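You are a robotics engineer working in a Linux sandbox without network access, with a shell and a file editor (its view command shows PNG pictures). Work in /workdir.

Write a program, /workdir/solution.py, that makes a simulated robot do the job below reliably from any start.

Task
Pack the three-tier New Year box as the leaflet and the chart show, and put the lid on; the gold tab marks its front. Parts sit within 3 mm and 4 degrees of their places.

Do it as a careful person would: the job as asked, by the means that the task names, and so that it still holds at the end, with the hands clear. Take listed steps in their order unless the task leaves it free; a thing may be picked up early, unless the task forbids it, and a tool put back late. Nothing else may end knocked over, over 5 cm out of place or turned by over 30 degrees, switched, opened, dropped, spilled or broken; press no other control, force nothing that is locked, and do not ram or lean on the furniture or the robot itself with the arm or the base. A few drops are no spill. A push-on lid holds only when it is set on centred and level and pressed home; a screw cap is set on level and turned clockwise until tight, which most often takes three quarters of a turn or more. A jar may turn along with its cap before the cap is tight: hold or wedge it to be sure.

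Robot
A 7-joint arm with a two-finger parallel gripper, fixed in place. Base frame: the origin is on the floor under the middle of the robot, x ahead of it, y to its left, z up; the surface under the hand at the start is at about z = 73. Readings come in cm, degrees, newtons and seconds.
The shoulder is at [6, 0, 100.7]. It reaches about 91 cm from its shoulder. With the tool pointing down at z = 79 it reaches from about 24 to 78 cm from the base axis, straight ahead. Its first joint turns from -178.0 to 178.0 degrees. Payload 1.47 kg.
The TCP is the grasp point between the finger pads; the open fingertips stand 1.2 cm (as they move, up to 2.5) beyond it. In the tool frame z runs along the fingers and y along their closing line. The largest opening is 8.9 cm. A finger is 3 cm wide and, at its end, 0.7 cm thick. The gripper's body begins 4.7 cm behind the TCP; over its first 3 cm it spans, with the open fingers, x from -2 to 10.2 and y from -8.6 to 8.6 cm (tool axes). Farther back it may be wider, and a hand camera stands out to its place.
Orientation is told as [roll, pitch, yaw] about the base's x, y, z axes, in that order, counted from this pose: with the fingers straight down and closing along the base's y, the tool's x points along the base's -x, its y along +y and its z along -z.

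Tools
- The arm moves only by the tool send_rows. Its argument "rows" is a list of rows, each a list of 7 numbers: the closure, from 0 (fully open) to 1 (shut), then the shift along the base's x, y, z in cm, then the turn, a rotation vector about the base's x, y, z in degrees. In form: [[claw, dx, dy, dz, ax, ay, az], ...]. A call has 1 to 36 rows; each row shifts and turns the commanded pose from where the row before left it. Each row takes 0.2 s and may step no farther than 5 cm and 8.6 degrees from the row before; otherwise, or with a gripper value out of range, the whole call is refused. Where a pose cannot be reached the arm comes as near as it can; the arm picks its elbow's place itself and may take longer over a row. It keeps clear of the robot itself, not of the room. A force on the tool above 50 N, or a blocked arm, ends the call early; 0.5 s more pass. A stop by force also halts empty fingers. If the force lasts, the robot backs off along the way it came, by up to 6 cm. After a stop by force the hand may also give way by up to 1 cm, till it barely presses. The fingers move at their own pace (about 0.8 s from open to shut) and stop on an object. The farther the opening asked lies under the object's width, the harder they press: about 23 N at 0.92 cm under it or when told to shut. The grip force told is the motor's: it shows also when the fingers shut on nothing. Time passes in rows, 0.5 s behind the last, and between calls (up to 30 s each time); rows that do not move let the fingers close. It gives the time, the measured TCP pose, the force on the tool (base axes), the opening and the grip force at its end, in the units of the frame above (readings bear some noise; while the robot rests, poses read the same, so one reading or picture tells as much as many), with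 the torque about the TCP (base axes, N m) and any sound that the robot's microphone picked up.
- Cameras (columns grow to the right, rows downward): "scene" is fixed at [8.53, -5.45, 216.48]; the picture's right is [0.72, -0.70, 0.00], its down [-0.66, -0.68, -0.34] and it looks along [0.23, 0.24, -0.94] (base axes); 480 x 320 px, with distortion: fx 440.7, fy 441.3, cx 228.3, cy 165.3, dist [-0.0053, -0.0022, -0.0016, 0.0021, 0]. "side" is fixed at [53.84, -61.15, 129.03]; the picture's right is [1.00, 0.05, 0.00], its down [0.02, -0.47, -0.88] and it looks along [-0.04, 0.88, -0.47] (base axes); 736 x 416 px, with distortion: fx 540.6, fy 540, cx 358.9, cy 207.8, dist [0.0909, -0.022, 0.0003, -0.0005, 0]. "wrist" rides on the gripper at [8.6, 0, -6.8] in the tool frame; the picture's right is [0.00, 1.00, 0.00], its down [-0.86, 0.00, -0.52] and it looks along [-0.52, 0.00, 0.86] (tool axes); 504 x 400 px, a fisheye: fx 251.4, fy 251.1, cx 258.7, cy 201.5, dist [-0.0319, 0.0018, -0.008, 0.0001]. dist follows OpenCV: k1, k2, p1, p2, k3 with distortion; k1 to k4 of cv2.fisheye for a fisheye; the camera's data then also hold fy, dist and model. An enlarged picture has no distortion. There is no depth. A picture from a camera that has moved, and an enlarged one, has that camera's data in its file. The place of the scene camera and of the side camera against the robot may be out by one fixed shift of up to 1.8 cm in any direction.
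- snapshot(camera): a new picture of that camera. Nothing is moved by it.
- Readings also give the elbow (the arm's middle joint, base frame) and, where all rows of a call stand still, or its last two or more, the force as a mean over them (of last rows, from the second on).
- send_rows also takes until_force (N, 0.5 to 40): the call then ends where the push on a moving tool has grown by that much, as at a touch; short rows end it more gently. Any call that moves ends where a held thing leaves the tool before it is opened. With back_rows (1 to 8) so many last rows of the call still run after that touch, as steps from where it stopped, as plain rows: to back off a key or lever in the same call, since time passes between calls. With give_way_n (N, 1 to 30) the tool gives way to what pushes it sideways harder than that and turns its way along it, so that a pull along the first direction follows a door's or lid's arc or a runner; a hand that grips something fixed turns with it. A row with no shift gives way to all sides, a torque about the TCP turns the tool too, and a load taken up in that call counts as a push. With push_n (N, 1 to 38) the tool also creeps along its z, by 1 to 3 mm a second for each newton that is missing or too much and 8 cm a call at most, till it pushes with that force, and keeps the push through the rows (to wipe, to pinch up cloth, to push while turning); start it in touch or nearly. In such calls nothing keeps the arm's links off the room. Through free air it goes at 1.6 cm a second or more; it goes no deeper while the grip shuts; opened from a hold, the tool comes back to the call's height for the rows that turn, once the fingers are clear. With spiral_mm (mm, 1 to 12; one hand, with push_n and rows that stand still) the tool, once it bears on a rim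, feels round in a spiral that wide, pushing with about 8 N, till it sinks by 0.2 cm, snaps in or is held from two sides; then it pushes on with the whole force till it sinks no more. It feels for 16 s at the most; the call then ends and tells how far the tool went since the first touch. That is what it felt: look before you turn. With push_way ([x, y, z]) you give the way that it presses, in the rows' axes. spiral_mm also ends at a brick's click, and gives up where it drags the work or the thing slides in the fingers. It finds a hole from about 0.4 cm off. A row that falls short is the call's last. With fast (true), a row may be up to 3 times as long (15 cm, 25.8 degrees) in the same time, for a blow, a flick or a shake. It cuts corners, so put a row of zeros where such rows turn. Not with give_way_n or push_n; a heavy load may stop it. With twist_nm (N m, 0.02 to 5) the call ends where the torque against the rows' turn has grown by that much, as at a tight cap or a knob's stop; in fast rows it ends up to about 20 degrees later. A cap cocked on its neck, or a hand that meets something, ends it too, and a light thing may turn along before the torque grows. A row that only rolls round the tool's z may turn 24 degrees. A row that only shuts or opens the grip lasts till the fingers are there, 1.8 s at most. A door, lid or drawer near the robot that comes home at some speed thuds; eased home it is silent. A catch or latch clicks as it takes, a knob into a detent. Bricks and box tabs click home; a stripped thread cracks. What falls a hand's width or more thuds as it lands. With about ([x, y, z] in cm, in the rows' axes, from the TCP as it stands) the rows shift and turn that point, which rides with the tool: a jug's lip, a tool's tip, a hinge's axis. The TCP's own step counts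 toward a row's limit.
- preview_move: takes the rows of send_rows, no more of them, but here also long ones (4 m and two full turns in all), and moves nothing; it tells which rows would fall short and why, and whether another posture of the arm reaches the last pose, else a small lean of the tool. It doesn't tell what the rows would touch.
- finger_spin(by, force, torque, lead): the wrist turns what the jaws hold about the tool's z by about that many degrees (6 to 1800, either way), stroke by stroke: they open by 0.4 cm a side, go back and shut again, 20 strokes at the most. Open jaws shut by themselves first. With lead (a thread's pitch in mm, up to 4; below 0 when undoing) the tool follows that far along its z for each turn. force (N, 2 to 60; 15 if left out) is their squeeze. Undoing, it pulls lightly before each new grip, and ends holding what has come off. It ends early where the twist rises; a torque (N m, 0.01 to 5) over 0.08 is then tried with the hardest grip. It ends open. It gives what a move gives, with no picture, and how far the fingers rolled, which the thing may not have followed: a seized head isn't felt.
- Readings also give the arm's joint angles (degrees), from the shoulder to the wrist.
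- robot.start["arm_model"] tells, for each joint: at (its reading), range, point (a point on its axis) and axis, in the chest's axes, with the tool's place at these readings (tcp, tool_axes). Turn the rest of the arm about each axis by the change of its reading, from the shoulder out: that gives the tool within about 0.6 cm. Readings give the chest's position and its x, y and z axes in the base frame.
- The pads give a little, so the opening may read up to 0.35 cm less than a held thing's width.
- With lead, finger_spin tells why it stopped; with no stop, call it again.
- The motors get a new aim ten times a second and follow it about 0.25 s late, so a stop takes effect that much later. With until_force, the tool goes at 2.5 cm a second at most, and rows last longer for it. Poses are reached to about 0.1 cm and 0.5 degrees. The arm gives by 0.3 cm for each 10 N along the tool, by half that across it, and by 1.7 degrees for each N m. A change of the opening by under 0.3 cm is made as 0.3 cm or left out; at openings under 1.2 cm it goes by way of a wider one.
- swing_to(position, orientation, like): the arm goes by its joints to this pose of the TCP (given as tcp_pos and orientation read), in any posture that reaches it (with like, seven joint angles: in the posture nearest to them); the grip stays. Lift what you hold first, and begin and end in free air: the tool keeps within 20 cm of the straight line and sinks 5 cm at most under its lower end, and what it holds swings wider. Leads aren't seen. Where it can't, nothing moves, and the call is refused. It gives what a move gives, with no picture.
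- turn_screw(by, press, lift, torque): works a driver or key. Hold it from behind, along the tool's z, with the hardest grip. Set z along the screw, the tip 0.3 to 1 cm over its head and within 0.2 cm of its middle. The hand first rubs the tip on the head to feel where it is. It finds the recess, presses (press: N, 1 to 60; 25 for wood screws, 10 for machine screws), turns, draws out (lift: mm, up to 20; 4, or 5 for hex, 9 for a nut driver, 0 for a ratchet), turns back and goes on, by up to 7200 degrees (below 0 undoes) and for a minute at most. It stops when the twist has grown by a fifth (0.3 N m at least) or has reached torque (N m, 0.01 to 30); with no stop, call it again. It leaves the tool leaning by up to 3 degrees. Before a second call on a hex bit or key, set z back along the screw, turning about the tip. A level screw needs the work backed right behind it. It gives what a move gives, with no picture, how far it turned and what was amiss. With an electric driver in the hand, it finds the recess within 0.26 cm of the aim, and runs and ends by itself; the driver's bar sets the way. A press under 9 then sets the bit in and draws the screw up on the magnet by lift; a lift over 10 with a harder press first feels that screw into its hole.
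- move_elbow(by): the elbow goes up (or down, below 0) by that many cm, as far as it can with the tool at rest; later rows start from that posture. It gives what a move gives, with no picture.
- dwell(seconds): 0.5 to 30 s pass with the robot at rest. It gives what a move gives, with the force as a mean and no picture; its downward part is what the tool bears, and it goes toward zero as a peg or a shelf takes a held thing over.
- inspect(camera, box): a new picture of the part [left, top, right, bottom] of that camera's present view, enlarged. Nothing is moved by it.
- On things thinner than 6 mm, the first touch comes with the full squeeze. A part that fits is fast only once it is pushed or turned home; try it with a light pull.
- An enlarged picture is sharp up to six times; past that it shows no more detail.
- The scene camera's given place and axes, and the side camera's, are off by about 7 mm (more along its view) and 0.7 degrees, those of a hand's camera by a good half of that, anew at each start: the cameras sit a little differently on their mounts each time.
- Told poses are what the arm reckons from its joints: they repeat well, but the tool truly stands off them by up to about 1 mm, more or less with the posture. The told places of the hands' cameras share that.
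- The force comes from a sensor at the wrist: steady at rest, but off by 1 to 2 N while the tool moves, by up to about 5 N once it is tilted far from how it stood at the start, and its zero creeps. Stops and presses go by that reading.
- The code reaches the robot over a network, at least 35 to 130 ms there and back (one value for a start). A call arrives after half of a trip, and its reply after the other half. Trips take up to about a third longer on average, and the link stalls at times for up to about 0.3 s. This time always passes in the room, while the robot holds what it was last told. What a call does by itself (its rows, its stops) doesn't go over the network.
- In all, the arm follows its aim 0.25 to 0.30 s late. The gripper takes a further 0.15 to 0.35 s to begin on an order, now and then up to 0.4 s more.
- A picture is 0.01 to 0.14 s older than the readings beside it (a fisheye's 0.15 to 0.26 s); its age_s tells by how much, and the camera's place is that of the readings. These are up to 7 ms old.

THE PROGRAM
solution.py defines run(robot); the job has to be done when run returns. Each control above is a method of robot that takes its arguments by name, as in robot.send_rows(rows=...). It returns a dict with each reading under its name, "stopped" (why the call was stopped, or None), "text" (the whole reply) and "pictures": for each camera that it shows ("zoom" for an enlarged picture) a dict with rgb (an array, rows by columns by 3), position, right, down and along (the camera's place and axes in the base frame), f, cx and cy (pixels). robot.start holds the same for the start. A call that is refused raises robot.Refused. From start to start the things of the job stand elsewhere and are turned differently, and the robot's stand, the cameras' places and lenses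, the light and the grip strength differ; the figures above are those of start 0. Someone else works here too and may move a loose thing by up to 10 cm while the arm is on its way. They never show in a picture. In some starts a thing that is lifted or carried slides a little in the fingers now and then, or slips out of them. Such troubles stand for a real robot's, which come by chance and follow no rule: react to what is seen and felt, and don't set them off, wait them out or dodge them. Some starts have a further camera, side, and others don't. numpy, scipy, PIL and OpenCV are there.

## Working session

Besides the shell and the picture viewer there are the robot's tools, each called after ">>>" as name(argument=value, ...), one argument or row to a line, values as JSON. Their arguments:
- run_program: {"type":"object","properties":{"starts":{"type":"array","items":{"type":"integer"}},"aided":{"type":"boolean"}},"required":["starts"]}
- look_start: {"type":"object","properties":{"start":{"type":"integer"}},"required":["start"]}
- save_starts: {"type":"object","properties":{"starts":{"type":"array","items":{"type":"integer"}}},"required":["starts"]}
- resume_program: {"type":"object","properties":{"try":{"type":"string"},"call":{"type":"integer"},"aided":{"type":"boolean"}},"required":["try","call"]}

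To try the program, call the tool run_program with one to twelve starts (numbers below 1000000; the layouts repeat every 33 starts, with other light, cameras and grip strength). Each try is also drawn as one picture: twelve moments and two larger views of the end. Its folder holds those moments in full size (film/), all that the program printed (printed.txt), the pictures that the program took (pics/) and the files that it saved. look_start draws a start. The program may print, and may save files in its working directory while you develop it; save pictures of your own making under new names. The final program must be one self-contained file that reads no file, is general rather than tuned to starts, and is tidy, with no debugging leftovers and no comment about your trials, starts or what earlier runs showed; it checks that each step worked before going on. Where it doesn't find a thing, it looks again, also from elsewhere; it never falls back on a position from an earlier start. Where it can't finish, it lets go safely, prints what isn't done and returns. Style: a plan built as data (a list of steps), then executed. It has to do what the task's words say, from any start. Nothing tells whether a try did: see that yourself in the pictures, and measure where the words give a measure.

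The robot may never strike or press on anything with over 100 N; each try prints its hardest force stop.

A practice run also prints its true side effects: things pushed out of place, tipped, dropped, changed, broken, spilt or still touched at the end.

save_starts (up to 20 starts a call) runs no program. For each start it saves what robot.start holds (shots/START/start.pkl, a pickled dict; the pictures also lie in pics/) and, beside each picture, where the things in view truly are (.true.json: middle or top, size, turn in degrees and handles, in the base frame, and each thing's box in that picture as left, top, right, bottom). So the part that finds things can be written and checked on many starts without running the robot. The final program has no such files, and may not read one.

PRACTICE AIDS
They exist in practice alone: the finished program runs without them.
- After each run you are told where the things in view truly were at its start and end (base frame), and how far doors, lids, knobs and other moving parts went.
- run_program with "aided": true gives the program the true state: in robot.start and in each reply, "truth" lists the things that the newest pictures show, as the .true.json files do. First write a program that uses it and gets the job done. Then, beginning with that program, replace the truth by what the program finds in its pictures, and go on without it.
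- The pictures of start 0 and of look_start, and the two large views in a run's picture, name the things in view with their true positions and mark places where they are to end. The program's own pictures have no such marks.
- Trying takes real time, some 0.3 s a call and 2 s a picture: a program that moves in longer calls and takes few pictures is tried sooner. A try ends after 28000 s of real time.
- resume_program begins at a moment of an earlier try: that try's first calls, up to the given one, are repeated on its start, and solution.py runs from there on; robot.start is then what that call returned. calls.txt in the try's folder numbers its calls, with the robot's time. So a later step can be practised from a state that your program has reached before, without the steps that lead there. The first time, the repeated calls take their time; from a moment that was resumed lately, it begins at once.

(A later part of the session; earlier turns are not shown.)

```bash
cd /workdir && cat src/30_camera.py src/35_edges.py src/37_search.py
```

```text
# ---------------------------------------------------------------- pictures


def fingertip(gap):
    """How far the fingertips stand beyond the TCP at an opening."""
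    return float(np.interp(gap, [0.0, 2.0, 3.5, 4.9, 6.5, 7.8, WIDEST], [2.5, 2.48, 2.4, 2.25, 1.95, 1.6, 1.2]))


def finger_blocks(gap):
    """Pad, back rib and links of each finger, as opposite corners in the hand's axes."""
    tip, half = fingertip(gap), gap / 2
    blocks = [((-1.6, half, tip - 4.1), (1.6, half + 0.7, tip)),
              ((-0.8, half + 0.7, tip - 4.4), (0.8, half + 1.4, tip - 0.85))]
    blocks += [((-1.7, half, -7.0), (1.7, min(half + out, 8.6), tip - back)) for out, back in ((2.3, 4.1), (3.4, 4.9), (4.3, 5.7), (5.2, 6.5))]
    return [(np.multiply(low, (1, side, 1)), np.multiply(high, (1, side, 1))) for low, high in blocks for side in (1, -1)]


class View:
    """A picture of the hand camera, with the place that it was taken from."""

    def __init__(self, picture, hand, gap, camera):
        self.rgb = picture["rgb"].astype(np.float32)
        self.focus = np.array([picture["f"], picture.get("fy", picture["f"])])
        self.middle = np.array([picture["cx"], picture["cy"]])
        self.bend = picture["dist"] if picture.get("model") == "fisheye" else None
        self.axes = hand[:3, :3].T @ np.c_[picture["right"], picture["down"], picture["along"]]
        self.hand, self.gap, self.camera = hand, gap, camera
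        self.clear = self.outside_hand()

    @property
    def pose(self):
        return self.hand @ frame(self.camera.seat + self.camera.error[:3], turn(self.camera.error[3:]) @ self.axes)

    @property
    def eye(self):
        return self.pose[:3, 3]

    def project(self, points):
        pose = self.pose
        local = (np.asarray(points, float) - pose[:3, 3]) @ pose[:3, :3]
        if self.bend is None:
            return local[..., :2] / np.maximum(local[..., 2:], 0.3) * self.focus + self.middle
        across = np.maximum(np.linalg.norm(local[..., :2], axis=-1, keepdims=True), 1e-9)
        angle = np.minimum(np.arctan2(across, local[..., 2:]), 1.3)
        bent = angle * np.polyval(np.r_[self.bend[::-1], 1.0], angle ** 2)
        return local[..., :2] / across * bent * self.focus + self.middle

    def outline(self, points):
        """The pixels that a convex body covers."""
        mask = np.zeros(self.rgb.shape[:2], np.uint8)
        hull = cv2.convexHull(np.clip(self.project(points), -3000, 3000).round().astype(np.int32))
        return cv2.fillConvexPoly(mask, hull, 1) > 0

    def outside_hand(self):
        """The pixels that show the room, not the hand or the lens's dark edge."""
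        clear = np.ones(self.rgb.shape[:2], bool)
        for low, high in finger_blocks(self.gap):
            low, high = np.minimum(low, high) - 0.25, np.maximum(low, high) + 0.25
            clear &= ~self.outline(carry(self.hand, corners(low, high)))
        if self.bend is not None:
            rows, columns = np.indices(clear.shape)
            clear &= (np.hypot(columns - self.middle[0], rows - self.middle[1]) < 0.93 * self.focus[0]) & (rows < 360)
        return clear

    def without(self, points):
        """This view less the pixels that a convex body covers."""
        view = copy.copy(self)
        view.clear = self.clear & ~self.outline(points)
        return view

    def read(self, pixels, layer):
        shape = pixels.shape[:-1]
        pixels = pixels.reshape(-1, shape[-1], 2).astype(np.float32)
        values = cv2.remap(layer, pixels[..., 0], pixels[..., 1], cv2.INTER_LINEAR)
        return values.reshape(shape + layer.shape[2:])

    def logs(self, points):
        """The log colours that this view shows at some points."""
        return np.log(self.read(self.project(points), self.rgb) + 10)


class Camera:
    """The hand camera and what is known of its seat on the hand."""

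    def __init__(self, robot, arm):
        self.robot, self.arm = robot, arm
        picture = robot.start["pictures"]["wrist"]
        self.seat = carry(np.linalg.inv(arm.pose), picture["position"])
        self.error = np.zeros(6)
        self.first = View(picture, arm.pose, arm.gap, self)

    def wide(self):
        return View(self.robot.snapshot(camera="wrist")["pictures"]["wrist"], self.arm.pose, self.arm.gap, self)

    def close(self, points):
        """An enlarged picture round the points."""
        in_hand = carry(np.linalg.inv(self.arm.pose), points)
        pixels = self.first.project(carry(self.first.hand, in_hand))
        limits = np.array(self.first.rgb.shape[1::-1])
        half = np.clip(np.ptp(pixels, axis=0).max() / 2, 40, limits.min() / 2 - 1)
        middle = np.clip((pixels.min(0) + pixels.max(0)) / 2, half, limits - half - 1)
        box = [int(v) for v in np.r_[middle - half, middle + half]]
        return View(self.robot.inspect(camera="wrist", box=box)["pictures"]["zoom"], self.arm.pose, self.arm.gap, self)


class Sheet:
    """A square of a plane, in cells, that pictures are laid out on."""

    def __init__(self, pose, half, cell):
        steps = np.arange(-round(half / cell), round(half / cell) + 1) * cell
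        x, y = np.meshgrid(steps, steps)
        self.cell, self.points = cell, carry(pose, np.stack([x, y, 0 * x], -1))
        self.pose, self.half = pose, steps[-1]

    def distance_from(self, position):
        return np.linalg.norm(self.points[..., :2] - position[:2], axis=-1)

    def laid_out(self, views):
        """The log colours of the views on this sheet, each cell mostly from the view that looks straightest at it."""
        total, weights = np.zeros(self.points.shape), np.zeros(self.points.shape[:2])
        for view in views:
            pixels, rays = view.project(self.points), self.points - view.eye
            inside = view.read(pixels, cv2.distanceTransform(view.clear.astype(np.uint8), cv2.DIST_L2, 3))
            weight = (np.abs(rays @ self.pose[:3, 2]) / np.linalg.norm(rays, axis=-1)) ** 24 * np.minimum(inside / 8, 1)
            total += weight[..., None] * np.log(view.read(pixels, view.rgb) + 10)
            weights += weight
        unseen = weights < 1e-12
        nearest = tuple(ndimage.distance_transform_edt(unseen, return_distances=False, return_indices=True))
        return (total / np.maximum(weights, 1e-12)[..., None]).astype(np.float32)[nearest]

    def best_places(self, layers, stencil, yaws, allowed, count=1, spacing=4.0):
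        """Scores and poses of the allowed places where a stencil matches the layers best."""
        grid = Sheet(frame(), min(11.0, self.half), self.cell).points
        scores = []
        for yaw in yaws:
            local = grid @ turn(UP * yaw)
            weights = stencil(local[..., 0], local[..., 1])
            scores.append(sum(filtered(layer, weight) for layer, weight in zip(layers, weights)))
        best, places = np.where(allowed, np.max(scores, axis=0), -np.inf), []
        for _ in range(count):
            row, column = np.unravel_index(best.argmax(), best.shape)
            yaw = yaws[int(np.argmax([score[row, column] for score in scores]))]
            places.append((float(best[row, column]), frame(self.points[row, column], self.pose[:3, :3] @ turn(UP * yaw))))
            best[self.distance_from(self.points[row, column]) < spacing] = -np.inf
        return places


def filtered(layer, weights):
    return cv2.filter2D(layer, -1, np.float32(weights))


def mean_over(region):
    return region / region.sum()


def redness(logs):
    return logs[..., 0] - logs[..., 1]


def yellowness(logs):
    return logs[..., 1] - logs[..., 2]


def tones(logs):
    return np.stack([logs[..., 1], redness(logs), yellowness(logs)], -1)


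def slopes(logs, cell, blur):
    """The colour gradient's strength (0 to 1) and its direction, as cosine and sine of twice the angle."""
    smooth = tones(cv2.GaussianBlur(logs, (0, 0), blur / cell)) * np.float32([1.0, 1.5, 1.5])
    down, right = np.gradient(smooth, cell, axis=(0, 1))
    energy = (right ** 2 + down ** 2).sum(-1)
    parts = energy, (right ** 2 - down ** 2).sum(-1), 2 * (right * down).sum(-1)
    return [np.float32(part / (energy + 0.004 / blur ** 2)) for part in parts]
# ---------------------------------------------------------------- fitting edges

RED, PALE, GOLD = (1.0, -1.0, 0.0), (0.3, 0.5, 0.2), (0.5, 0.5, -1.0)


@dataclass
class Edge:
    """Points of an edge; the colour mix `rising` grows along `across`, or any colour changes there if it is None."""
    points: np.ndarray
    along: np.ndarray
    across: np.ndarray
    rising: tuple = None


def straight(start, end, across, rising, spacing=0.35):
    count = max(3, round(np.linalg.norm(np.subtract(end, start)) / spacing))
    along = np.subtract(end, start) / np.linalg.norm(np.subtract(end, start))
    return Edge(np.linspace(start, end, count), np.tile(along, (count, 1)), np.tile(across, (count, 1)), rising)


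def circle(radius, height, rising, angles=np.arange(0, 360, 6)):
    out = np.array([toward(angle) for angle in angles])
    return Edge(out * radius + UP * height, np.cross(UP, out), -out, rising)


def square(half, height, rising, inward=True):
    sides = [(toward(angle), toward(angle + 90)) for angle in (0, 90, 180, 270)]
    return [straight(out * half + UP * height - side * (half - 0.4), out * half + UP * height + side * (half - 0.4),
                     -out if inward else out, rising) for out, side in sides]


def silhouette(eye, middles, radii, bearings, rising):
    """For each ball, the point of its outline that lies toward a bearing."""
    rays = (eye - middles) / np.linalg.norm(eye - middles, axis=1, keepdims=True)
    along = np.cross(rays, [toward(angle) for angle in bearings])
    along /= np.linalg.norm(along, axis=1, keepdims=True)
    out = np.cross(along, rays)
    return Edge(middles + out * radii[:, None], along, -out, rising)


@dataclass
class Marks:
    """Where one view shows the edge points of a part."""
    view: View
    points: np.ndarray
    pixels: np.ndarray
    normals: np.ndarray
    spread: np.ndarray
    looked_for: int

    def misses(self, pose):
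        return ((self.view.project(carry(pose, self.points)) - self.pixels) * self.normals).sum(1) / self.spread


def trace(view, pose, edge, reach, slack):
    """Looks across an edge, up to reach each way, for the step in the picture."""
    points = carry(pose, edge.points)
    pixels = view.project(points)
    along, across = (view.project(points + 0.02 * way @ pose[:3, :3].T) - pixels for way in (edge.along, edge.across))
    along /= np.maximum(np.linalg.norm(along, axis=1, keepdims=True), 1e-9)
    normals = along[:, ::-1] * [1, -1]
    normals *= np.where((normals * across).sum(1) < 0, -1, 1)[:, None]
    scale = view.focus[0] / np.linalg.norm(points - view.eye, axis=1)
    span = np.maximum(reach * scale, 2.0)
    steps = np.arange(-math.ceil(span.max()) - 4, math.ceil(span.max()) + 4.1, 0.5)
    lines = pixels[:, None] + normals[:, None] * steps[:, None]
    sideways = along[:, None] * np.clip(0.06 * scale, 0.7, 3.0)[:, None, None]
    colours = np.mean([view.read(lines + sideways * k, view.rgb) for k in (-1, -0.5, 0, 0.5, 1)], axis=0)
    change = 2 * ndimage.gaussian_filter1d(colours, 1.8, axis=1, order=1, mode="nearest")
    change = np.linalg.norm(change, axis=-1) / 1.7 if edge.rising is None else change @ edge.rising
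    peaks = (change > np.roll(change, 1, 1)) & (change >= np.roll(change, -1, 1)) & (np.abs(steps) <= span[:, None])
    best = np.where(peaks, change * np.exp(-0.5 * (steps / span[:, None]) ** 2), 0).argmax(1).clip(1, len(steps) - 2)
    rows = np.arange(len(points))
    before, peak, after = (change[rows, best + k] for k in (-1, 0, 1))
    offset = steps[best] + 0.25 * (after - before) / np.maximum(2 * peak - before - after, 1e-6)
    found = pixels + normals * offset[:, None]
    clear = view.clear.astype(np.float32)
    shown = view.read(pixels[None], clear)[0] > 0.99
    good = shown & peaks[rows, best] & (peak > 1.5) & (view.read(found[None], clear)[0] > 0.99)
    spread = np.hypot(0.3 + 2.0 / np.maximum(peak, 1.5), slack * scale)
    return edge.points[good], found[good], normals[good], spread[good], int(shown.sum())


def marks(view, part, pose, reach):
    eye = carry(np.linalg.inv(pose), view.eye)
    *columns, looked_for = zip(*(trace(view, pose, edge, reach, part.slack) for edge in part.edges(eye)))
    return Marks(view, *(np.concatenate(column) for column in columns), sum(looked_for))


def softened(misses, scale):
    """Residuals whose squares sum to a loss that lets outliers go."""
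    return np.sign(misses) * scale * np.sqrt(np.log1p((misses / scale) ** 2))


def fit(part, views, guess, freedom, reaches=(0.6, 0.3, 0.15, 0.08)):
    """The pose near a guess at which the part's edges lie on the pictures, and the share of them that do.

    freedom tells how far the guess may be out, in shift and turn along its own axes."""
    freedom = np.asarray(freedom, float)
    free, step = freedom > 0, np.zeros(6)

    def posed(values):
        step[free] = values * freedom[free]
        return nudged(guess, step)

    values = np.zeros(free.sum())
    for reach in reaches:
        found = [marks(view, part, posed(values), reach) for view in views]
        values = least_squares(
            lambda v: np.concatenate([softened(m.misses(posed(v)), 1.0 + 8 * reach) for m in found] + [3 * v]),
            values, max_nfev=12).x
    pose = posed(values)
    return pose, sum((np.abs(m.misses(pose)) < 2).sum() for m in found) / max(30, sum(m.looked_for for m in found))


def calibrate(camera, part, views):
    """Finds the camera's true seat, and with it the place of a level part whose height is known."""
    guess, values = part.pose, np.zeros(9)
    slack = np.array([2.0, 2.0, 5.0, 0.4, 0.4, 0.4, 0.6, 0.6, 0.6])

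    def misses(trial, found, scale):
        x, y, yaw, *error = trial * slack
        camera.error, part.pose = np.array(error), nudged(guess, [x, y, 0, 0, 0, yaw])
        return np.concatenate([softened(m.misses(part.pose), scale) for m in found] + [3 * trial])

    for reach in (0.9, 0.5, 0.25, 0.12, 0.08):
        found = [marks(view, part, part.pose, reach) for view in views]
        values = least_squares(misses, values, args=(found, 1.0 + 8 * reach), max_nfev=15).x
        misses(values, found, 1.0)
    return sum((np.abs(m.misses(part.pose)) < 2).sum() for m in found) / max(30, sum(m.looked_for for m in found))
# ---------------------------------------------------------------- searching in any attitude


class Shape:
    """A convex body: points along its edges, each with the two faces that meet there, and spots of known colour.

    A spot is a point, the way it faces, and its tones against the wood's."""
    slack = 0.03

    def __init__(self, vertices, spots, spread):
        hull, rows = ConvexHull(vertices), []
        for (face, corner), other in np.ndenumerate(hull.neighbors):
            ends = hull.points[np.delete(hull.simplices[face], corner)]
            first, second = hull.equations[[face, other], :3]
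            if face < other and first @ second < 0.999:
                length = np.linalg.norm(ends[1] - ends[0])
                count = math.ceil(length / 0.7)
                rows += [(ends[0] + (ends[1] - ends[0]) * (k + 0.5) / count, (ends[1] - ends[0]) / length, first, second)
                         for k in range(count)]
        self.points, self.along, *self.faces = np.moveaxis(np.array(rows), 1, 0)
        self.sharp = (self.faces[0] * self.faces[1]).sum(1) < 0.8
        self.spots, self.facing, self.tones = np.moveaxis(np.array(spots, float), 1, 0)
        self.spread = spread

    def shown(self, eyes):
        """Which points lie on the outline or on a sharp edge in sight, for each eye."""
        first, second = (eyes @ normals.T > (self.points * normals).sum(1) for normals in self.faces)
        return (first != second) | (self.sharp & first)

    def edges(self, eye):
        shown = self.shown(eye)
        return [Edge(self.points[shown], self.along[shown], -sum(self.faces)[shown])]


def wood_tones(views):
    """The tones of the well-lit table."""
    seen = np.concatenate([tones(np.log(view.rgb + 10))[view.clear][::50] for view in views])
    seen = seen[(seen[:, 1] < 0.5) & (seen[:, 2] > 0.15)]
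    return np.median(seen[seen[:, 0] >= np.median(seen[:, 0])], axis=0)


class Evidence:
    """The edges and tones that a view shows; the edges are blurred so as to tell of near misses."""

    def __init__(self, view, middle, wood):
        logs = np.log(view.rgb + 10)
        self.view, self.cell = view, np.linalg.norm(view.eye - middle) / view.focus[0]
        clear = ndimage.binary_erosion(view.clear)[..., None]
        self.tones = np.where(clear, tones(cv2.blur(logs, (5, 5))) - wood, 9)
        self.sharp = self.edges = np.dstack(slopes(logs, self.cell, 0.07)[1:]) * clear

    def blur(self, by):
        edges = cv2.GaussianBlur(self.sharp, (0, 0), by / self.cell) @ (1, 1j) * (1 + by / 0.15)
        self.edges = np.pad((edges / np.maximum(np.abs(edges), 1))[1:-1, 1:-1], 1)

    def scores(self, shape, poses, every):
        """How well each of many poses lays a shape on the picture, going by every so many of its points."""
        def project(points):
            return self.view.project(points @ poses[:, :3, :3].transpose(0, 2, 1) + poses[:, None, :3, 3])

        def read(layer, pixels):
            columns, rows = np.moveaxis(pixels.round().astype(int).clip(0, np.array(layer.shape[1::-1]) - 1), -1, 0)
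            return layer[rows, columns]

        eyes = np.einsum("nij,ni->nj", poses[:, :3, :3], self.view.eye - poses[:, :3, 3])
        shown, pixels = shape.shown(eyes)[:, ::every], project(shape.points[::every])
        along = (project((shape.points + 0.05 * shape.along)[::every]) - pixels) @ (1, 1j)
        edges = -(read(self.edges, pixels) * np.conj(along) / (along + 1e-9)).real
        facing = np.maximum(eyes @ shape.facing.T / np.linalg.norm(eyes, axis=1, keepdims=True), 0) + 1e-6
        like = np.exp(-(((read(self.tones, project(shape.spots)) - shape.tones) / shape.spread) ** 2).sum(-1))
        return np.average(edges, 1, shown + 1e-6) * (0.1 + 0.9 * np.average(like, 1, facing))


def jiggled(poses, shift, angle, random):
    """Poses shifted and turned at random by about so much."""
    poses = poses.copy()
    poses[:, :3, :3] = turn(random.normal(0, angle, (len(poses), 3))) @ poses[:, :3, :3]
    poses[:, :3, 3] += random.normal(0, shift, (len(poses), 3))
    return poses


def likeliest(shape, views, poses, random):
    """Breeds many poses toward what the views show. Gives the best and its score (0 to 1)."""
    middle, wood = poses[:, :3, 3].mean(0), wood_tones(views)
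    evidence = [Evidence(view, middle, wood) for view in views]
    size = np.linalg.norm(np.ptp(shape.points, axis=0)) / 2

    def rated(poses, every):
        chunks = np.array_split(poses, 1 + len(poses) // 3000)
        return np.concatenate([np.mean([one.scores(shape, chunk, every) for one in evidence], axis=0) for chunk in chunks])

    for keep, blur, every in ((5000, 0.4, 7), (2000, 0.35, 3), (800, 0.25, 2), (300, 0.18, 2), (100, 0.12, 1), (30, 0.06, 1)):
        for one in evidence:
            one.blur(blur)
        scores = rated(poses, every)
        order = np.argsort(-scores)[:keep]
        poses, scores = poses[order], scores[order]
        for boldness in (3, 1, 1, 0.5) * 5:
            trials = jiggled(poses, 0.6 * blur, 60 * boldness * blur / size, random)
            new = rated(trials, every)
            poses, scores = np.where((new > scores)[:, None, None], trials, poses), np.maximum(new, scores)
    return poses[scores.argmax()], scores.max()
```

```bash
cd /workdir && cat src/40_parts.py
```

```text
# ---------------------------------------------------------------- the parts

PAD = 1.6


@dataclass
class Grip:
    """A hand pose in a part's axes, with the width that it holds and the opening to come in with."""
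    hand: np.ndarray
    width: float
    opening: float
    cost: float = 0.0
    gropes: bool = False  # whether the fingertips first feel for what the part lies on


def pinch(point, width, opening, deep, pitch=0.0, side=(0, 0, 0), **more):
    """A grip from above whose pads reach deep under a point. pitch swings the fingertips toward x; side turns it all."""
    rise = PAD * (math.cos(math.radians(pitch)) + abs(math.sin(math.radians(pitch)))) - deep
    pad = frame(point, turn(side)) @ frame(UP * rise, turn(lean_toward(0, pitch)))
    return Grip(pad @ hand_at(UP * (fingertip(width) - PAD), 0), width, opening, **more)


def ring(radius, height, step=15):
    return [toward(angle) * radius + UP * height for angle in range(0, 360, step)]


class Part:
    """A thing of the job. Its origin is the middle of its top rim, edge or face."""
    blocks = ()                         # its body, as opposite corners
    period = 360                        # the turn after which it looks the same
    level = TABLE                       # the height at which a survey looks for it
    yaws = (0,)                         # the turns in which a survey looks for it
    freedom = (0.4, 0.4, 0.3, 1, 1, 3)  # how far a first guess of its pose may be out
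    slack = 0.012                       # how far its edges may lie off their model
    sure = 0.6                          # the support from which a measurement counts
    grips = ()                          # grips for packing it
    rough_grips = ()                    # grips that only do for bringing it to a better place
    rests = [[(0, 0, 0)]]               # the turns in which it may be set down, the best first
    falls = [(0, 0, 0)]                 # the turns in which it may land
    telling = 0.3                       # the score from which a search in any attitude counts
    perches = False                     # whether it may stand on the board, or aslant on its edge
    step_back = 0.0                     # how far behind the grip it is best looked at from
    aslant = 10.0                       # the tilt from which it does not stand level
    parting = 0.0                       # the opening that lets it go in the box
    play = None                         # how it may shift and turn in the fingers, if that can be seen
    aside = 0.0                         # how far off it is held so as not to hide the box
    slant = frame()                     # its pose when let go, from its place in the box
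    seat = 0.0                          # its height over the rim of the tier that takes it
    leeway = 0.35                       # how high over that it may be felt to stop
    guided = 0.0                        # from how high over its seat it slides in guides
    pace = 0.2                          # how far it is lowered in a row
    press = 0.0                         # the push that sends it home
    tolerance = (0.3, 0.3, 0.25)        # how far off its place it may be seen

    def __init__(self, name, pose=None):
        self.name, self.pose = name, pose
        self.stood = pose     # its pose when it was last at rest
        self.strayed = False  # whether it has got into an odd place or attitude

    @property
    def position(self):
        return self.pose[:3, 3]

    def upright(self, pose):
        return pose[2, 2] > math.cos(math.radians(self.aslant))

    def lying(self, rest):
        """Its pose with its middle over the origin, when it rests there in a turn."""
        body = self.hull(pose=frame(axes=turn(rest)))
        return frame((*-body.mean(0)[:2], -body[:, 2].min()), turn(rest))

    def hull(self, margin=0.0, pose=None):
        points = np.concatenate([corners(*block) for block in self.blocks])
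        return carry(self.pose if pose is None else pose, corners(points.min(0) - margin, points.max(0) + margin))

    def top_spots(self):
        """Where the fingertips may press on it so as to drag it."""
        return []

    def distance_to(self, points):
        """How far points lie from its footprint."""
        middle, size, yaw = cv2.minAreaRect(np.float32(self.hull()[:, :2]))
        local = (points[..., :2] - middle) @ turn(UP * yaw)[:2, :2]
        return np.linalg.norm(np.maximum(np.abs(local) - np.divide(size, 2), 0), axis=-1)

    def matched(self, views, plane, reach, yaws):
        """The score and pose of its stencil's best match on a plane, within reach of the plane's middle."""
        sheet = Sheet(plane, reach + 11, 0.12)
        layers = self.layers(sheet.laid_out(views), sheet.cell)
        return sheet.best_places(layers, self.stencil, yaws, sheet.distance_from(plane[:3, 3]) <= reach)[0]

    def measure(self, views, reach=3.0):
        """Its pose within reach of where it was, and how well the views bear that out (0 to 1)."""
        return fit(self, views, self.matched(views, self.pose, reach, range(-12, 13, 3))[1], self.freedom)

    def refine(self, view):
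        """Like measure, where its pose is nearly known."""
        return fit(self, [view], self.pose, self.freedom)

    def retrace(self, view):
        """Like refine, by its whole outline."""
        pose, support = fit(self.shape(), [view], self.pose, (0.2, 0.2, 0.2, 2, 2, 2), (0.3, 0.15, 0.1))
        return self.snapped(pose), support

    def snapped(self, pose):
        """A measured pose, rid of a lean that is too slight to be true."""
        return levelled(pose, 2.0)

    def sharpened(self, pose, views):
        """Its exact pose, from the one that a search gave."""
        return self.snapped(fit(self, views, pose, (0.4, 0.4, 0.4, 4, 4, 4))[0])


class Tier(Part):
    blocks = [((-7.8, 7.3, -5.8), (7.8, 7.8, 0)), ((-7.8, -7.8, -5.8), (7.8, -7.3, 0)),
              ((7.3, -7.8, -5.8), (7.8, 7.8, 0)), ((-7.8, -7.8, -5.8), (-7.3, 7.8, 0))]
    period, level, yaws = 90, TABLE + 5.8, range(0, 90, 4)
    grips = [pinch((0, y, 0), 0.5, 2.4, 1.55) for y in (7.55, -7.55)]
    parting, play = 1.6, (0.2, 0.2, 0.4, 2, 1.5, 1)
    aside, seat, press = 3.3, 5.2, 6.0

    @staticmethod
    def layers(logs, cell):
        return [np.clip((redness(logs) - 0.35) / 0.4, 0, 1)]

    @staticmethod
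    def stencil(x, y):
        out = np.maximum(abs(x), abs(y))
        return [mean_over((out > 5.5) & (out < 7.2)) - mean_over((out > 7.5) & (out < 8.7))]

    def edges(self, eye):
        return square(7.31, 0, RED)

    def shape(self):
        spots = [(point, UP, (-1.3, 1.0, -0.05)) for point in ring(6.6, 0, 30)]
        return Shape(corners((-7.3, -7.3, -0.1), (7.3, 7.3, 0)), spots, (1.2, 0.6, 0.4))


class BottomTier(Tier):
    """The footed tier; y points from the gold tab to the back."""
    blocks = Tier.blocks + [((-8.8, -9.6, -7.0), (8.8, 8.8, -5.9))]
    level = TABLE + 7.0

    def face_front(self, views):
        """Turns its axes to the gold tab. Tells by how much that side outshines the others."""
        x, y = np.meshgrid(np.linspace(-6, 6, 61), np.linspace(-8.9, -8.35, 5))
        sides, shine = [turned(self.pose, yaw) for yaw in (0, 90, 180, 270)], []
        for side in sides:
            view = min(views, key=lambda view: carry(np.linalg.inv(side), view.eye)[1])
            gold = yellowness(view.logs(carry(side, np.stack([x, y, 0 * x - 6.1], -1))))
            shine.append(np.median(gold[abs(x) < 2.6]) - np.median(gold[abs(x) > 3.6]))
        self.pose = sides[int(np.argmax(shine))]
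        return max(shine) - sorted(shine)[-2]


class Lid(Part):
    blocks = [((-7.8, -7.8, -1.15), (7.8, 7.8, 0)), ((-1.1, -1.1, 0), (1.1, 1.1, 2.05))]
    period, level, yaws = 90, TABLE + 1.15, range(0, 90, 5)
    grips = [pinch((0, 0, 2.05), 2.25, 4.5, 1.55, pitch) for pitch in (0, 12, 20, 28, 36, -12, -20)]
    parting, play = 4.0, (0.3, 0.2, 0.4, 1.5, 2, 2)
    aside, seat, press = 3.3, 0.55, 12.0

    @staticmethod
    def layers(logs, cell):
        return [np.minimum(yellowness(logs), 1.0) + 0.3 * logs[..., 1]]

    @staticmethod
    def stencil(x, y):
        out, radius = np.maximum(abs(x), abs(y)), np.hypot(x, y)
        return [0.6 * mean_over((radius > 1.5) & (radius < 2.8)) - 0.5 * mean_over((radius > 3.4) & (radius < 5))
                + 0.4 * mean_over((out > 8.1) & (out < 9)) - 0.5 * mean_over((out > 6) & (out < 7.5))]

    def edges(self, eye):
        outline = square(7.8, 0, None, inward=False)
        for edge in outline:
            if edge.across[0] @ eye > 7.8:
                edge.points[:, 2] = -0.55
        return outline + [circle(3.0, 0.03, GOLD)]

    def shape(self):
        spots = [(point, UP, (-0.27, 0.09, 0.48)) for point in ring(2.3, 0, 45)]
        spots += [(point, UP, (-1.17, -0.08, -0.23)) for point in ring(6.5, 0, 45)]
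        return Shape(corners((-7.8, -7.8, -0.55), (7.8, 7.8, 0)), spots, (1.0, 0.3, 0.35))


class Divider(Part):
    """A long divider with its notch up; x runs along it."""
    half, notch = 7.2, (0, 0, -0.9)
    blocks = [((-half, -0.2, -3.6), (half, 0.2, 0))]
    period, freedom, aslant, telling = 180, (0.2, 0.3, 0.15, 0, 0, 2), 3.0, 0.42
    grips = [pinch((-1.5, 0, 0), 0.4, 1.5, 1.5)]
    rests = [[(0, 0, 0)], [(0, 90, 0), (0, -90, 0)], [(90, 0, 0), (-90, 0, 0)]]
    falls = [(0, 0, 0)] + [(90, 0, 0)] * 3
    flips = [frame(-1.8 * UP, turn(flip)) @ frame(1.8 * UP) for flip in np.r_[[(0, 0, 0)], 180 * np.eye(3)]]
    parting, play = 1.4, (0.08, 0.1, 0.4, 0, 0.5, 0.5)
    seat, leeway, guided, pace, press, tolerance = -1.3, 0.9, 2.6, 0.12, 6.0, (0.8, 0.25, 0.8)

    @cached_property
    def rough_grips(self):
        """Lying flat, it is taken by its long edges and stood on end; from there, by its faces, it is stood upright."""
        aims = [(-side * share * self.half, side * pitch) for side in (1, -1) for share in (0.25, 0.55) for pitch in (0, 20, 35, 45, 55)]
        grips = [pinch((x, 0, 0), 0.4, opening, 1.8, pitch, cost=3.0 - opening) for x, pitch in aims for opening in (3.0, 1.5)]
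        grips += [pinch((x, 0.2, -1.8), 3.6, 5.0, 0.2, pitch, (-90, 0, 0), gropes=True) for x, pitch in aims]
        return [replace(grip, hand=flip @ grip.hand) for grip in grips for flip in self.flips]

    def tipped(self, x, up, pitch):
        """Its pose, from its place, when shifted and tipped about its lower corner at the +x end."""
        corner = np.array([self.half, 0, -3.6])
        return frame(corner + (x, 0, up), turn((0, pitch, 0))) @ frame(-corner)

    def edges(self, eye):
        """The sides of its top, and those ends whose face does not show."""
        half = self.half
        sides = [straight((0.4 - half, y, 0), (half - 0.4, y, 0), (0, -5 * y, 0), PALE, half / 18) for y in (0.2, -0.2)]
        return sides + [straight((end * half, -0.08, 0), (end * half, 0.08, 0), (-end, 0, 0), PALE, 0.02)
                        for end in (1, -1) if end * eye[0] < half + 0.3]

    def top_spots(self):
        spots = [(share * self.half, 0.2 * np.sign(self.pose[2, 1]), z) for share in (0, -0.6, 0.6) for z in (-1.8, -0.8, -2.8)]
        return carry(self.pose, spots) if abs(self.pose[2, 1]) > 0.75 else []

    def shape(self):
        spots = [((share * self.half, 0, z), (0, side, 0), (-0.1, -0.03, -0.06))
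                 for share in (-0.9, -0.3, 0.3, 0.9) for z in (-0.6, -3) for side in (1, -1)]
        return Shape(corners(*self.blocks[0]), spots, (1.3, 0.14, 0.25))

    def refine(self, view):
        return self.retrace(view) if self.strayed else super().refine(view)

    def notch_contrast(self, pose, view):
        """How much the place of the notch stands out from the wood on both sides of it."""
        x, z = np.meshgrid(np.linspace(-0.6, 0.6, 25), np.linspace(-0.6, 0.6, 9))
        face = 0.2 * np.sign(carry(np.linalg.inv(pose), view.eye)[1])
        across = np.median(view.logs(carry(pose, np.stack([x, 0 * x + face, z], -1) + self.notch)), axis=0)
        return np.minimum(*[np.linalg.norm(across - side, axis=1) for side in across[[0, -1]]]).max()

    def snapped(self, pose):
        roll = wrap(math.degrees(math.atan2(pose[2, 1], pose[2, 2])), 90)
        if abs(roll) < 6 and abs(pose[2, 0]) < 0.2:
            pose = pose @ frame(-1.8 * UP, turn((-roll, 0, 0))) @ frame(1.8 * UP)
        return levelled(pose, 2.5)

    def sharpened(self, pose, views):
        pose = self.snapped(fit(self.shape(), views, pose, (0.3, 0.3, 0.3, 4, 4, 4), (0.15, 0.1))[0])
        return max((pose @ flip for flip in self.flips), key=lambda pose: np.mean(
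            [self.notch_contrast(pose, view) for view in views]) + 0.02 * (pose * self.stood)[:3, :3].sum())


class CrossDivider(Divider):
    """A long divider with its notch down. It is held where the fingers clear the one that it crosses."""
    notch = (0, 0, -2.7)
    grips = [pinch((-2.2, 0, 0), 0.4, 1.5, 1.5)]


class ShortDivider(Divider):
    """The short divider; its notch is underneath, near one end."""
    half, notch = 4.0, (-3.2, 0, -2.7)
    blocks = [((-half, -0.2, -3.6), (half, 0.2, 0))]
    period, step_back = 360, 4.5
    grips = [pinch((-0.9, 0, 0), 0.4, 1.5, 1.5), pinch((1.0, 0, 0), 0.4, 1.5, 1.5, side=(0, 0, 180))]


class Rack(Part):
    """The rack with its dividers; y points from the short one to the hindmost."""
    blocks = [((-7.3, -9.0, -4.4), (7.3, 9.0, -2.4))]
    level, yaws, freedom, falls = TABLE + 4.4, range(0, 360, 3), (0.4, 0.4, 0, 0, 0, 3), []
    slots = [("first lower divider", Divider, 7.5), ("second lower divider", Divider, 4.5), ("third lower divider", Divider, 1.5),
             ("first crossing divider", CrossDivider, -1.5), ("second crossing divider", CrossDivider, -4.5),
             ("short divider", ShortDivider, -7.5)]

    @staticmethod
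    def layers(logs, cell):
        return [logs[..., 1]]

    @staticmethod
    def stencil(x, y):
        span, off = (abs(x) < np.where(y < -6, 3.8, 7)) & (abs(y) < 9), abs(y % 3 - 1.5)
        return [mean_over(span & (off < 0.25)) - mean_over(span & (off > 0.6))]

    def measure(self, views, reach=1.2):
        yaws = [half_turn + yaw for half_turn in (0, 180) for yaw in (-3, -1.5, 0, 1.5, 3)]
        return fit(self, views, self.matched(views, self.pose, reach, yaws)[1], self.freedom, (0.4, 0.2, 0.1))

    def dividers(self):
        return [kind(name, self.pose @ frame((0, y, 0), yaw=180)) for name, kind, y in self.slots]

    def edges(self, eye):
        return [Edge(edge.points + (0, y, 0), edge.along, edge.across, edge.rising)
                for name, kind, y in self.slots for edge in kind(name).edges(eye)]


class Cup(Part):
    blocks = [((-2.2, -1.2, -2.65), (2.2, 1.2, 1.0)), ((-1.2, -2.2, -2.65), (1.2, 2.2, 1.0))]
    period, level, freedom, sure, step_back = 15, TABLE + 3.1, (0.5, 0.5, 0.6, 15, 15, 0), 0.5, 4.5
    grips = [pinch((0, 0, 0), 4.55, opening, 1.6, cost=cost) for opening, cost in ((7.0, 0.0), (5.8, 1.0))]
    rough_grips = [pinch(UP * (0.5 * math.cos(math.radians(swing)) - 1), 4.55, opening, 0.85, side=(0, swing, 0), cost=cost)
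                   for swing in range(-180, 180, 10) for opening, cost in ((7.0, 0.0), (5.8, 1.5))]
    rests = [[(0, 0, 0)], [(0, 22, 0), (0, -22, 0)], [(0, 100, 0), (0, -100, 0)]]
    falls, perches = [(0, swing, 0) for swing in (0, 90, 135, 180)], True
    parting, seat, leeway, tolerance = 5.0, -2.25, 1.5, (0.3, 0.3, 0.5)
    # Tones of the food and of the rim against the wood round them, and the weight of each tone.
    foods = {"taro": (-0.19, 0.02, -0.02, -0.80, -0.34, -0.75), "carrot": (-0.55, 0.59, 0.37, -0.40, -0.58, 0.17),
             "lotus root": (0.18, -0.11, -0.19, -0.90, 0.15, -0.07), "kelp roll": (-1.06, -0.16, 0.06, -0.06, -0.01, 0.59),
             "black bean": (-1.44, 0.00, -0.22, 0.22, -0.12, -0.25), "chestnut": (-0.04, 0.07, 1.06, -0.80, 0.16, -0.79),
             "green bean": (-0.20, -0.51, 0.58, -0.09, 0.18, -0.38), "salmon roe": (-1.07, 0.84, 0.27, -0.17, -0.87, -0.31),
             "fish cake": (-0.43, 0.44, -0.52, -0.36, -0.17, -0.36), "egg roll": (-0.63, 0.36, 0.48, -0.41, 0.42, 0.52)}
    weights = np.float32([0.5, 1.0, 1.0, 0.25, 0.7, 0.6])

    @classmethod
    def layers(cls, logs, cell):
        radius = Sheet(frame(), 5.0, cell).distance_from(UP)
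        around = mean_over((radius > 3.2) & (radius < 5))
        seen = np.dstack([filtered(tones(logs), mean_over(ring) - around) for ring in (radius < 1.4, abs(radius - 2.08) < 0.23)])
        blurred = np.float32(list(cls.foods.values())) * np.float32([0.8] * 3 + [0.45] * 3)
        return slopes(logs, cell, 0.2) + [np.min([np.linalg.norm((seen - food) * cls.weights, axis=-1) for food in blurred], axis=0)]

    @staticmethod
    def stencil(x, y):
        radius, angle = np.hypot(x, y), 2 * np.arctan2(y, x)
        ring = mean_over((radius > 1.6) & (radius < 2.7))
        return [0.2 * mean_over(radius < 1.5) - 0.4 * mean_over((radius > 3.2) & (radius < 5)),
                ring * np.cos(angle), ring * np.sin(angle), -0.7 * (radius == 0)]

    @staticmethod
    def rim_stencil(x, y):
        radius, angle = np.hypot(x, y), 2 * np.arctan2(y, x)
        ring = mean_over(np.exp(-((radius - 2.3) / 0.06) ** 2) + 0.7 * np.exp(-((radius - 2.1) / 0.06) ** 2))
        return [ring * np.cos(angle), ring * np.sin(angle)]

    def edges(self, eye):
        return [circle(2.3, 0, None), circle(2.1, 0, None)]

    def top_spots(self):
        return [self.hull().mean(0) + UP * (2.3 - 0.5 * abs(self.pose[2, 2]))]

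    def shape(self):
        food, wall = np.reshape(self.foods[self.name], (2, 3))
        spots = [(point, point * (0.23, 0.23, 0), wall) for point in ring(2.2, -0.4, 45) + ring(2.2, -1.8, 45)]
        spots += [(point, -UP, wall) for point in ring(1.2, -2.6, 90)]
        spots += [(point, point * (0.3, 0.3, 2), food) for point in ring(1.0, 0.5, 60)]
        return Shape(ring(2.3, 0) + ring(2.3, -1.95) + ring(1.85, -2.65), spots, (1.0, 0.35, 0.45))

    def matched(self, views, plane, reach, yaws=(0,)):
        sheet = Sheet(plane, reach + 2.5, 0.06)
        layers = np.mean([slopes(sheet.laid_out([view]), sheet.cell, 0.05)[1:] for view in views], axis=0)
        return sheet.best_places(layers, self.rim_stencil, yaws, sheet.distance_from(plane[:3, 3]) <= reach)[0]

    def on_planes(self, views, planes, reach):
        """The best match on some planes, with a level one favoured."""
        score, guess = max((self.matched(views, plane, reach) for plane in planes), key=lambda match: match[0] + 0.03 * (tilt_of(match[1]) < 1))
        tilt = 15 if tilt_of(guess) > 1 and len(views) > 1 else 0
        pose, support = fit(self, views, guess, (0.5, 0.5, 0.6 if len(views) > 1 else 0.2, tilt, tilt, 0), (0.09, 0.07, 0.05))
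        return pose, min(score, support + 0.2)

    def measure(self, views, reach=2.2):
        """A cup stands on the table, on the board or aslant on the board's edge."""
        leans = [(2.65, (0, 0, 0)), (3.65, (0, 0, 0))]
        leans += [(3.25, toward(360 * k / count) * tilt) for tilt, count in ((14, 8), (24, 12)) for k in range(count)]
        return self.on_planes(views, [frame((*self.position[:2], TABLE + height), turn(lean)) for height, lean in leans], reach)

    def refine(self, view):
        return self.on_planes([view], [self.pose], 1.4) if self.pose[2, 2] > 0.85 else self.retrace(view)

    def sharpened(self, pose, views):
        pose = fit(self.shape(), views, pose, (0.3, 0.3, 0.3, 4, 4, 0), (0.15, 0.1))[0]
        return levelled(turned(pose, bearing(pose[2])), self.aslant)

    def unlikeness(self, view):
        """How far its colours lie from those of each food; a printed dot is like none."""
        def band(inner, outer, height):
            return view.logs(carry(self.pose, [ring(radius, height, 6) for radius in np.linspace(inner, outer, 7)])).reshape(-1, 3)

        food, rim, wood = band(0.5, 1.4, 0.8), band(2.13, 2.27, 0), tones(band(3.6, 4.4, -2))
        wood = np.median(wood[wood[:, 0] >= np.median(wood[:, 0])], axis=0)
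        seen = np.r_[np.median(tones(food), axis=0) - wood, np.median(tones(rim), axis=0) - wood]
        plain = food.std(0).mean() < 0.09
        return {name: 9.0 if plain else float(np.linalg.norm((seen - known) * self.weights)) for name, known in self.foods.items()}


class Tray(Part):
    """The prawn tray. There is no room for fingers beside it in the box, so it is held by one end and
    stood on the other."""
    blocks = [((-5.8, -2.3, -2.0), (5.8, 2.3, 0)), ((-5.2, -1.6, 0), (5.2, 1.6, 1.7))]
    period, level, yaws = 180, TABLE + 3.2, range(0, 180, 6)
    freedom, slack, aslant, perches = (0.5, 0.5, 0.6, 10, 6, 4), 0.035, 5.0, True
    grips = [pinch((-4.3, 0, 0), 4.6, 6.8, 1.55, 20)]
    rough_grips = [pinch((0, 0, 0), 4.6, 7.0, 1.1, pitch) for pitch in (0, 15, 30, 45, -15)]
    parting, play = 5.0, (0.3, 0.1, 0.4, 0, 4, 0.5)
    slide = 0.5  # how far it runs on as its high end comes down
    slant = frame((5.7 - slide, 0, -2.0), turn((0, 20, 0))) @ frame((-5.7, 0, 2.0))
    seat, leeway, tolerance = -2.9, 1.0, (0.3, 0.3, 0.5)
    # Middle and radius of the segments of one prawn, from head to tail; the other lies the other way round.
    segments = np.array([(-4.4 + 8.8 * k, 0.69 + 0.53 * math.sin(math.pi * k), 0.84 - 0.44 * k, 0.79 - 0.41 * k)
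                         for k in np.linspace(0, 1, 8)])

    @staticmethod
    def layers(logs, cell):
        return [np.clip(redness(logs), 0.1, 0.7), slopes(logs, cell, 0.2)[0]]

    @classmethod
    def stencil(cls, x, y):
        out = np.maximum(abs(x) - 5.7, abs(y) - 2.2)
        prawns = np.any([np.hypot((side * x - a) / 0.85, (side * y - b) / radius) < 1
                         for a, b, _, radius in cls.segments for side in (1, -1)], axis=0)
        return [mean_over(prawns) - mean_over(~prawns & (out < 0.8)), 0.5 * (mean_over(out < -0.5) - mean_over((out > 1.5) & (out < 4)))]

    def edges(self, eye):
        balls = [(*segment, angle - 1.8 * segment[0]) for segment in self.segments for angle in (90, -90)]
        balls += [(-4.49, 0.66, 0.84, 0.74, angle) for angle in range(120, 241, 20)]
        balls += [(4.95, 0.54, 0.4, 0.25, angle) for angle in (-30, 0, 30)]
        balls = np.r_[balls, np.multiply(balls, (-1, -1, 1, 1, 1)) + (0, 0, 0, 0, 180)]
        sides = [straight((-5.2, y, -0.1), (5.2, y, -0.1), (0, -y / 2.25, 0), None, 0.7) for y in (2.25, -2.25) if eye[1] / y < 1]
        return [silhouette(eye, balls[:, :3], balls[:, 3], balls[:, 4], RED)] + sides

    def shape(self):
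        spots = [((side * x, side * y, z), UP, (-0.33, 0.4, 0.08)) for x, y, z, _ in self.segments[:6] for side in (1, -1)]
        return Shape(corners(*self.blocks[0]), spots, (1.0, 0.35, 0.35))

    def measure(self, views, reach=3.0):
        """It lies on the table, on the board or aslant on the board's edge."""
        planes = [frame((*self.position[:2], TABLE + height), yaw=yaw_of(self.pose)) for height in (2.6, 3.1, 3.6)]
        prawns = max((self.matched(views, plane, reach, range(-15, 16, 3)) for plane in planes), key=lambda match: match[0])[1]
        guesses = [nudged(prawns, [0, 0, 0, roll, 0, 0]) @ frame(-0.6 * UP) for roll in (0, 14, -14)]
        guesses = [fit(self, views, guess, (0.5, 0.5, 0.5, 4, 6, 4), (0.5, 0.3))[0] for guess in guesses]
        return max((fit(self, views, guess, self.freedom, (0.25, 0.15, 0.1)) for guess in guesses), key=lambda found: found[1])

    def refine(self, view):
        return fit(self, [view], self.pose, (0.4, 0.4, 0.2, 0, 0, 2), (0.4, 0.25, 0.15, 0.1))
```

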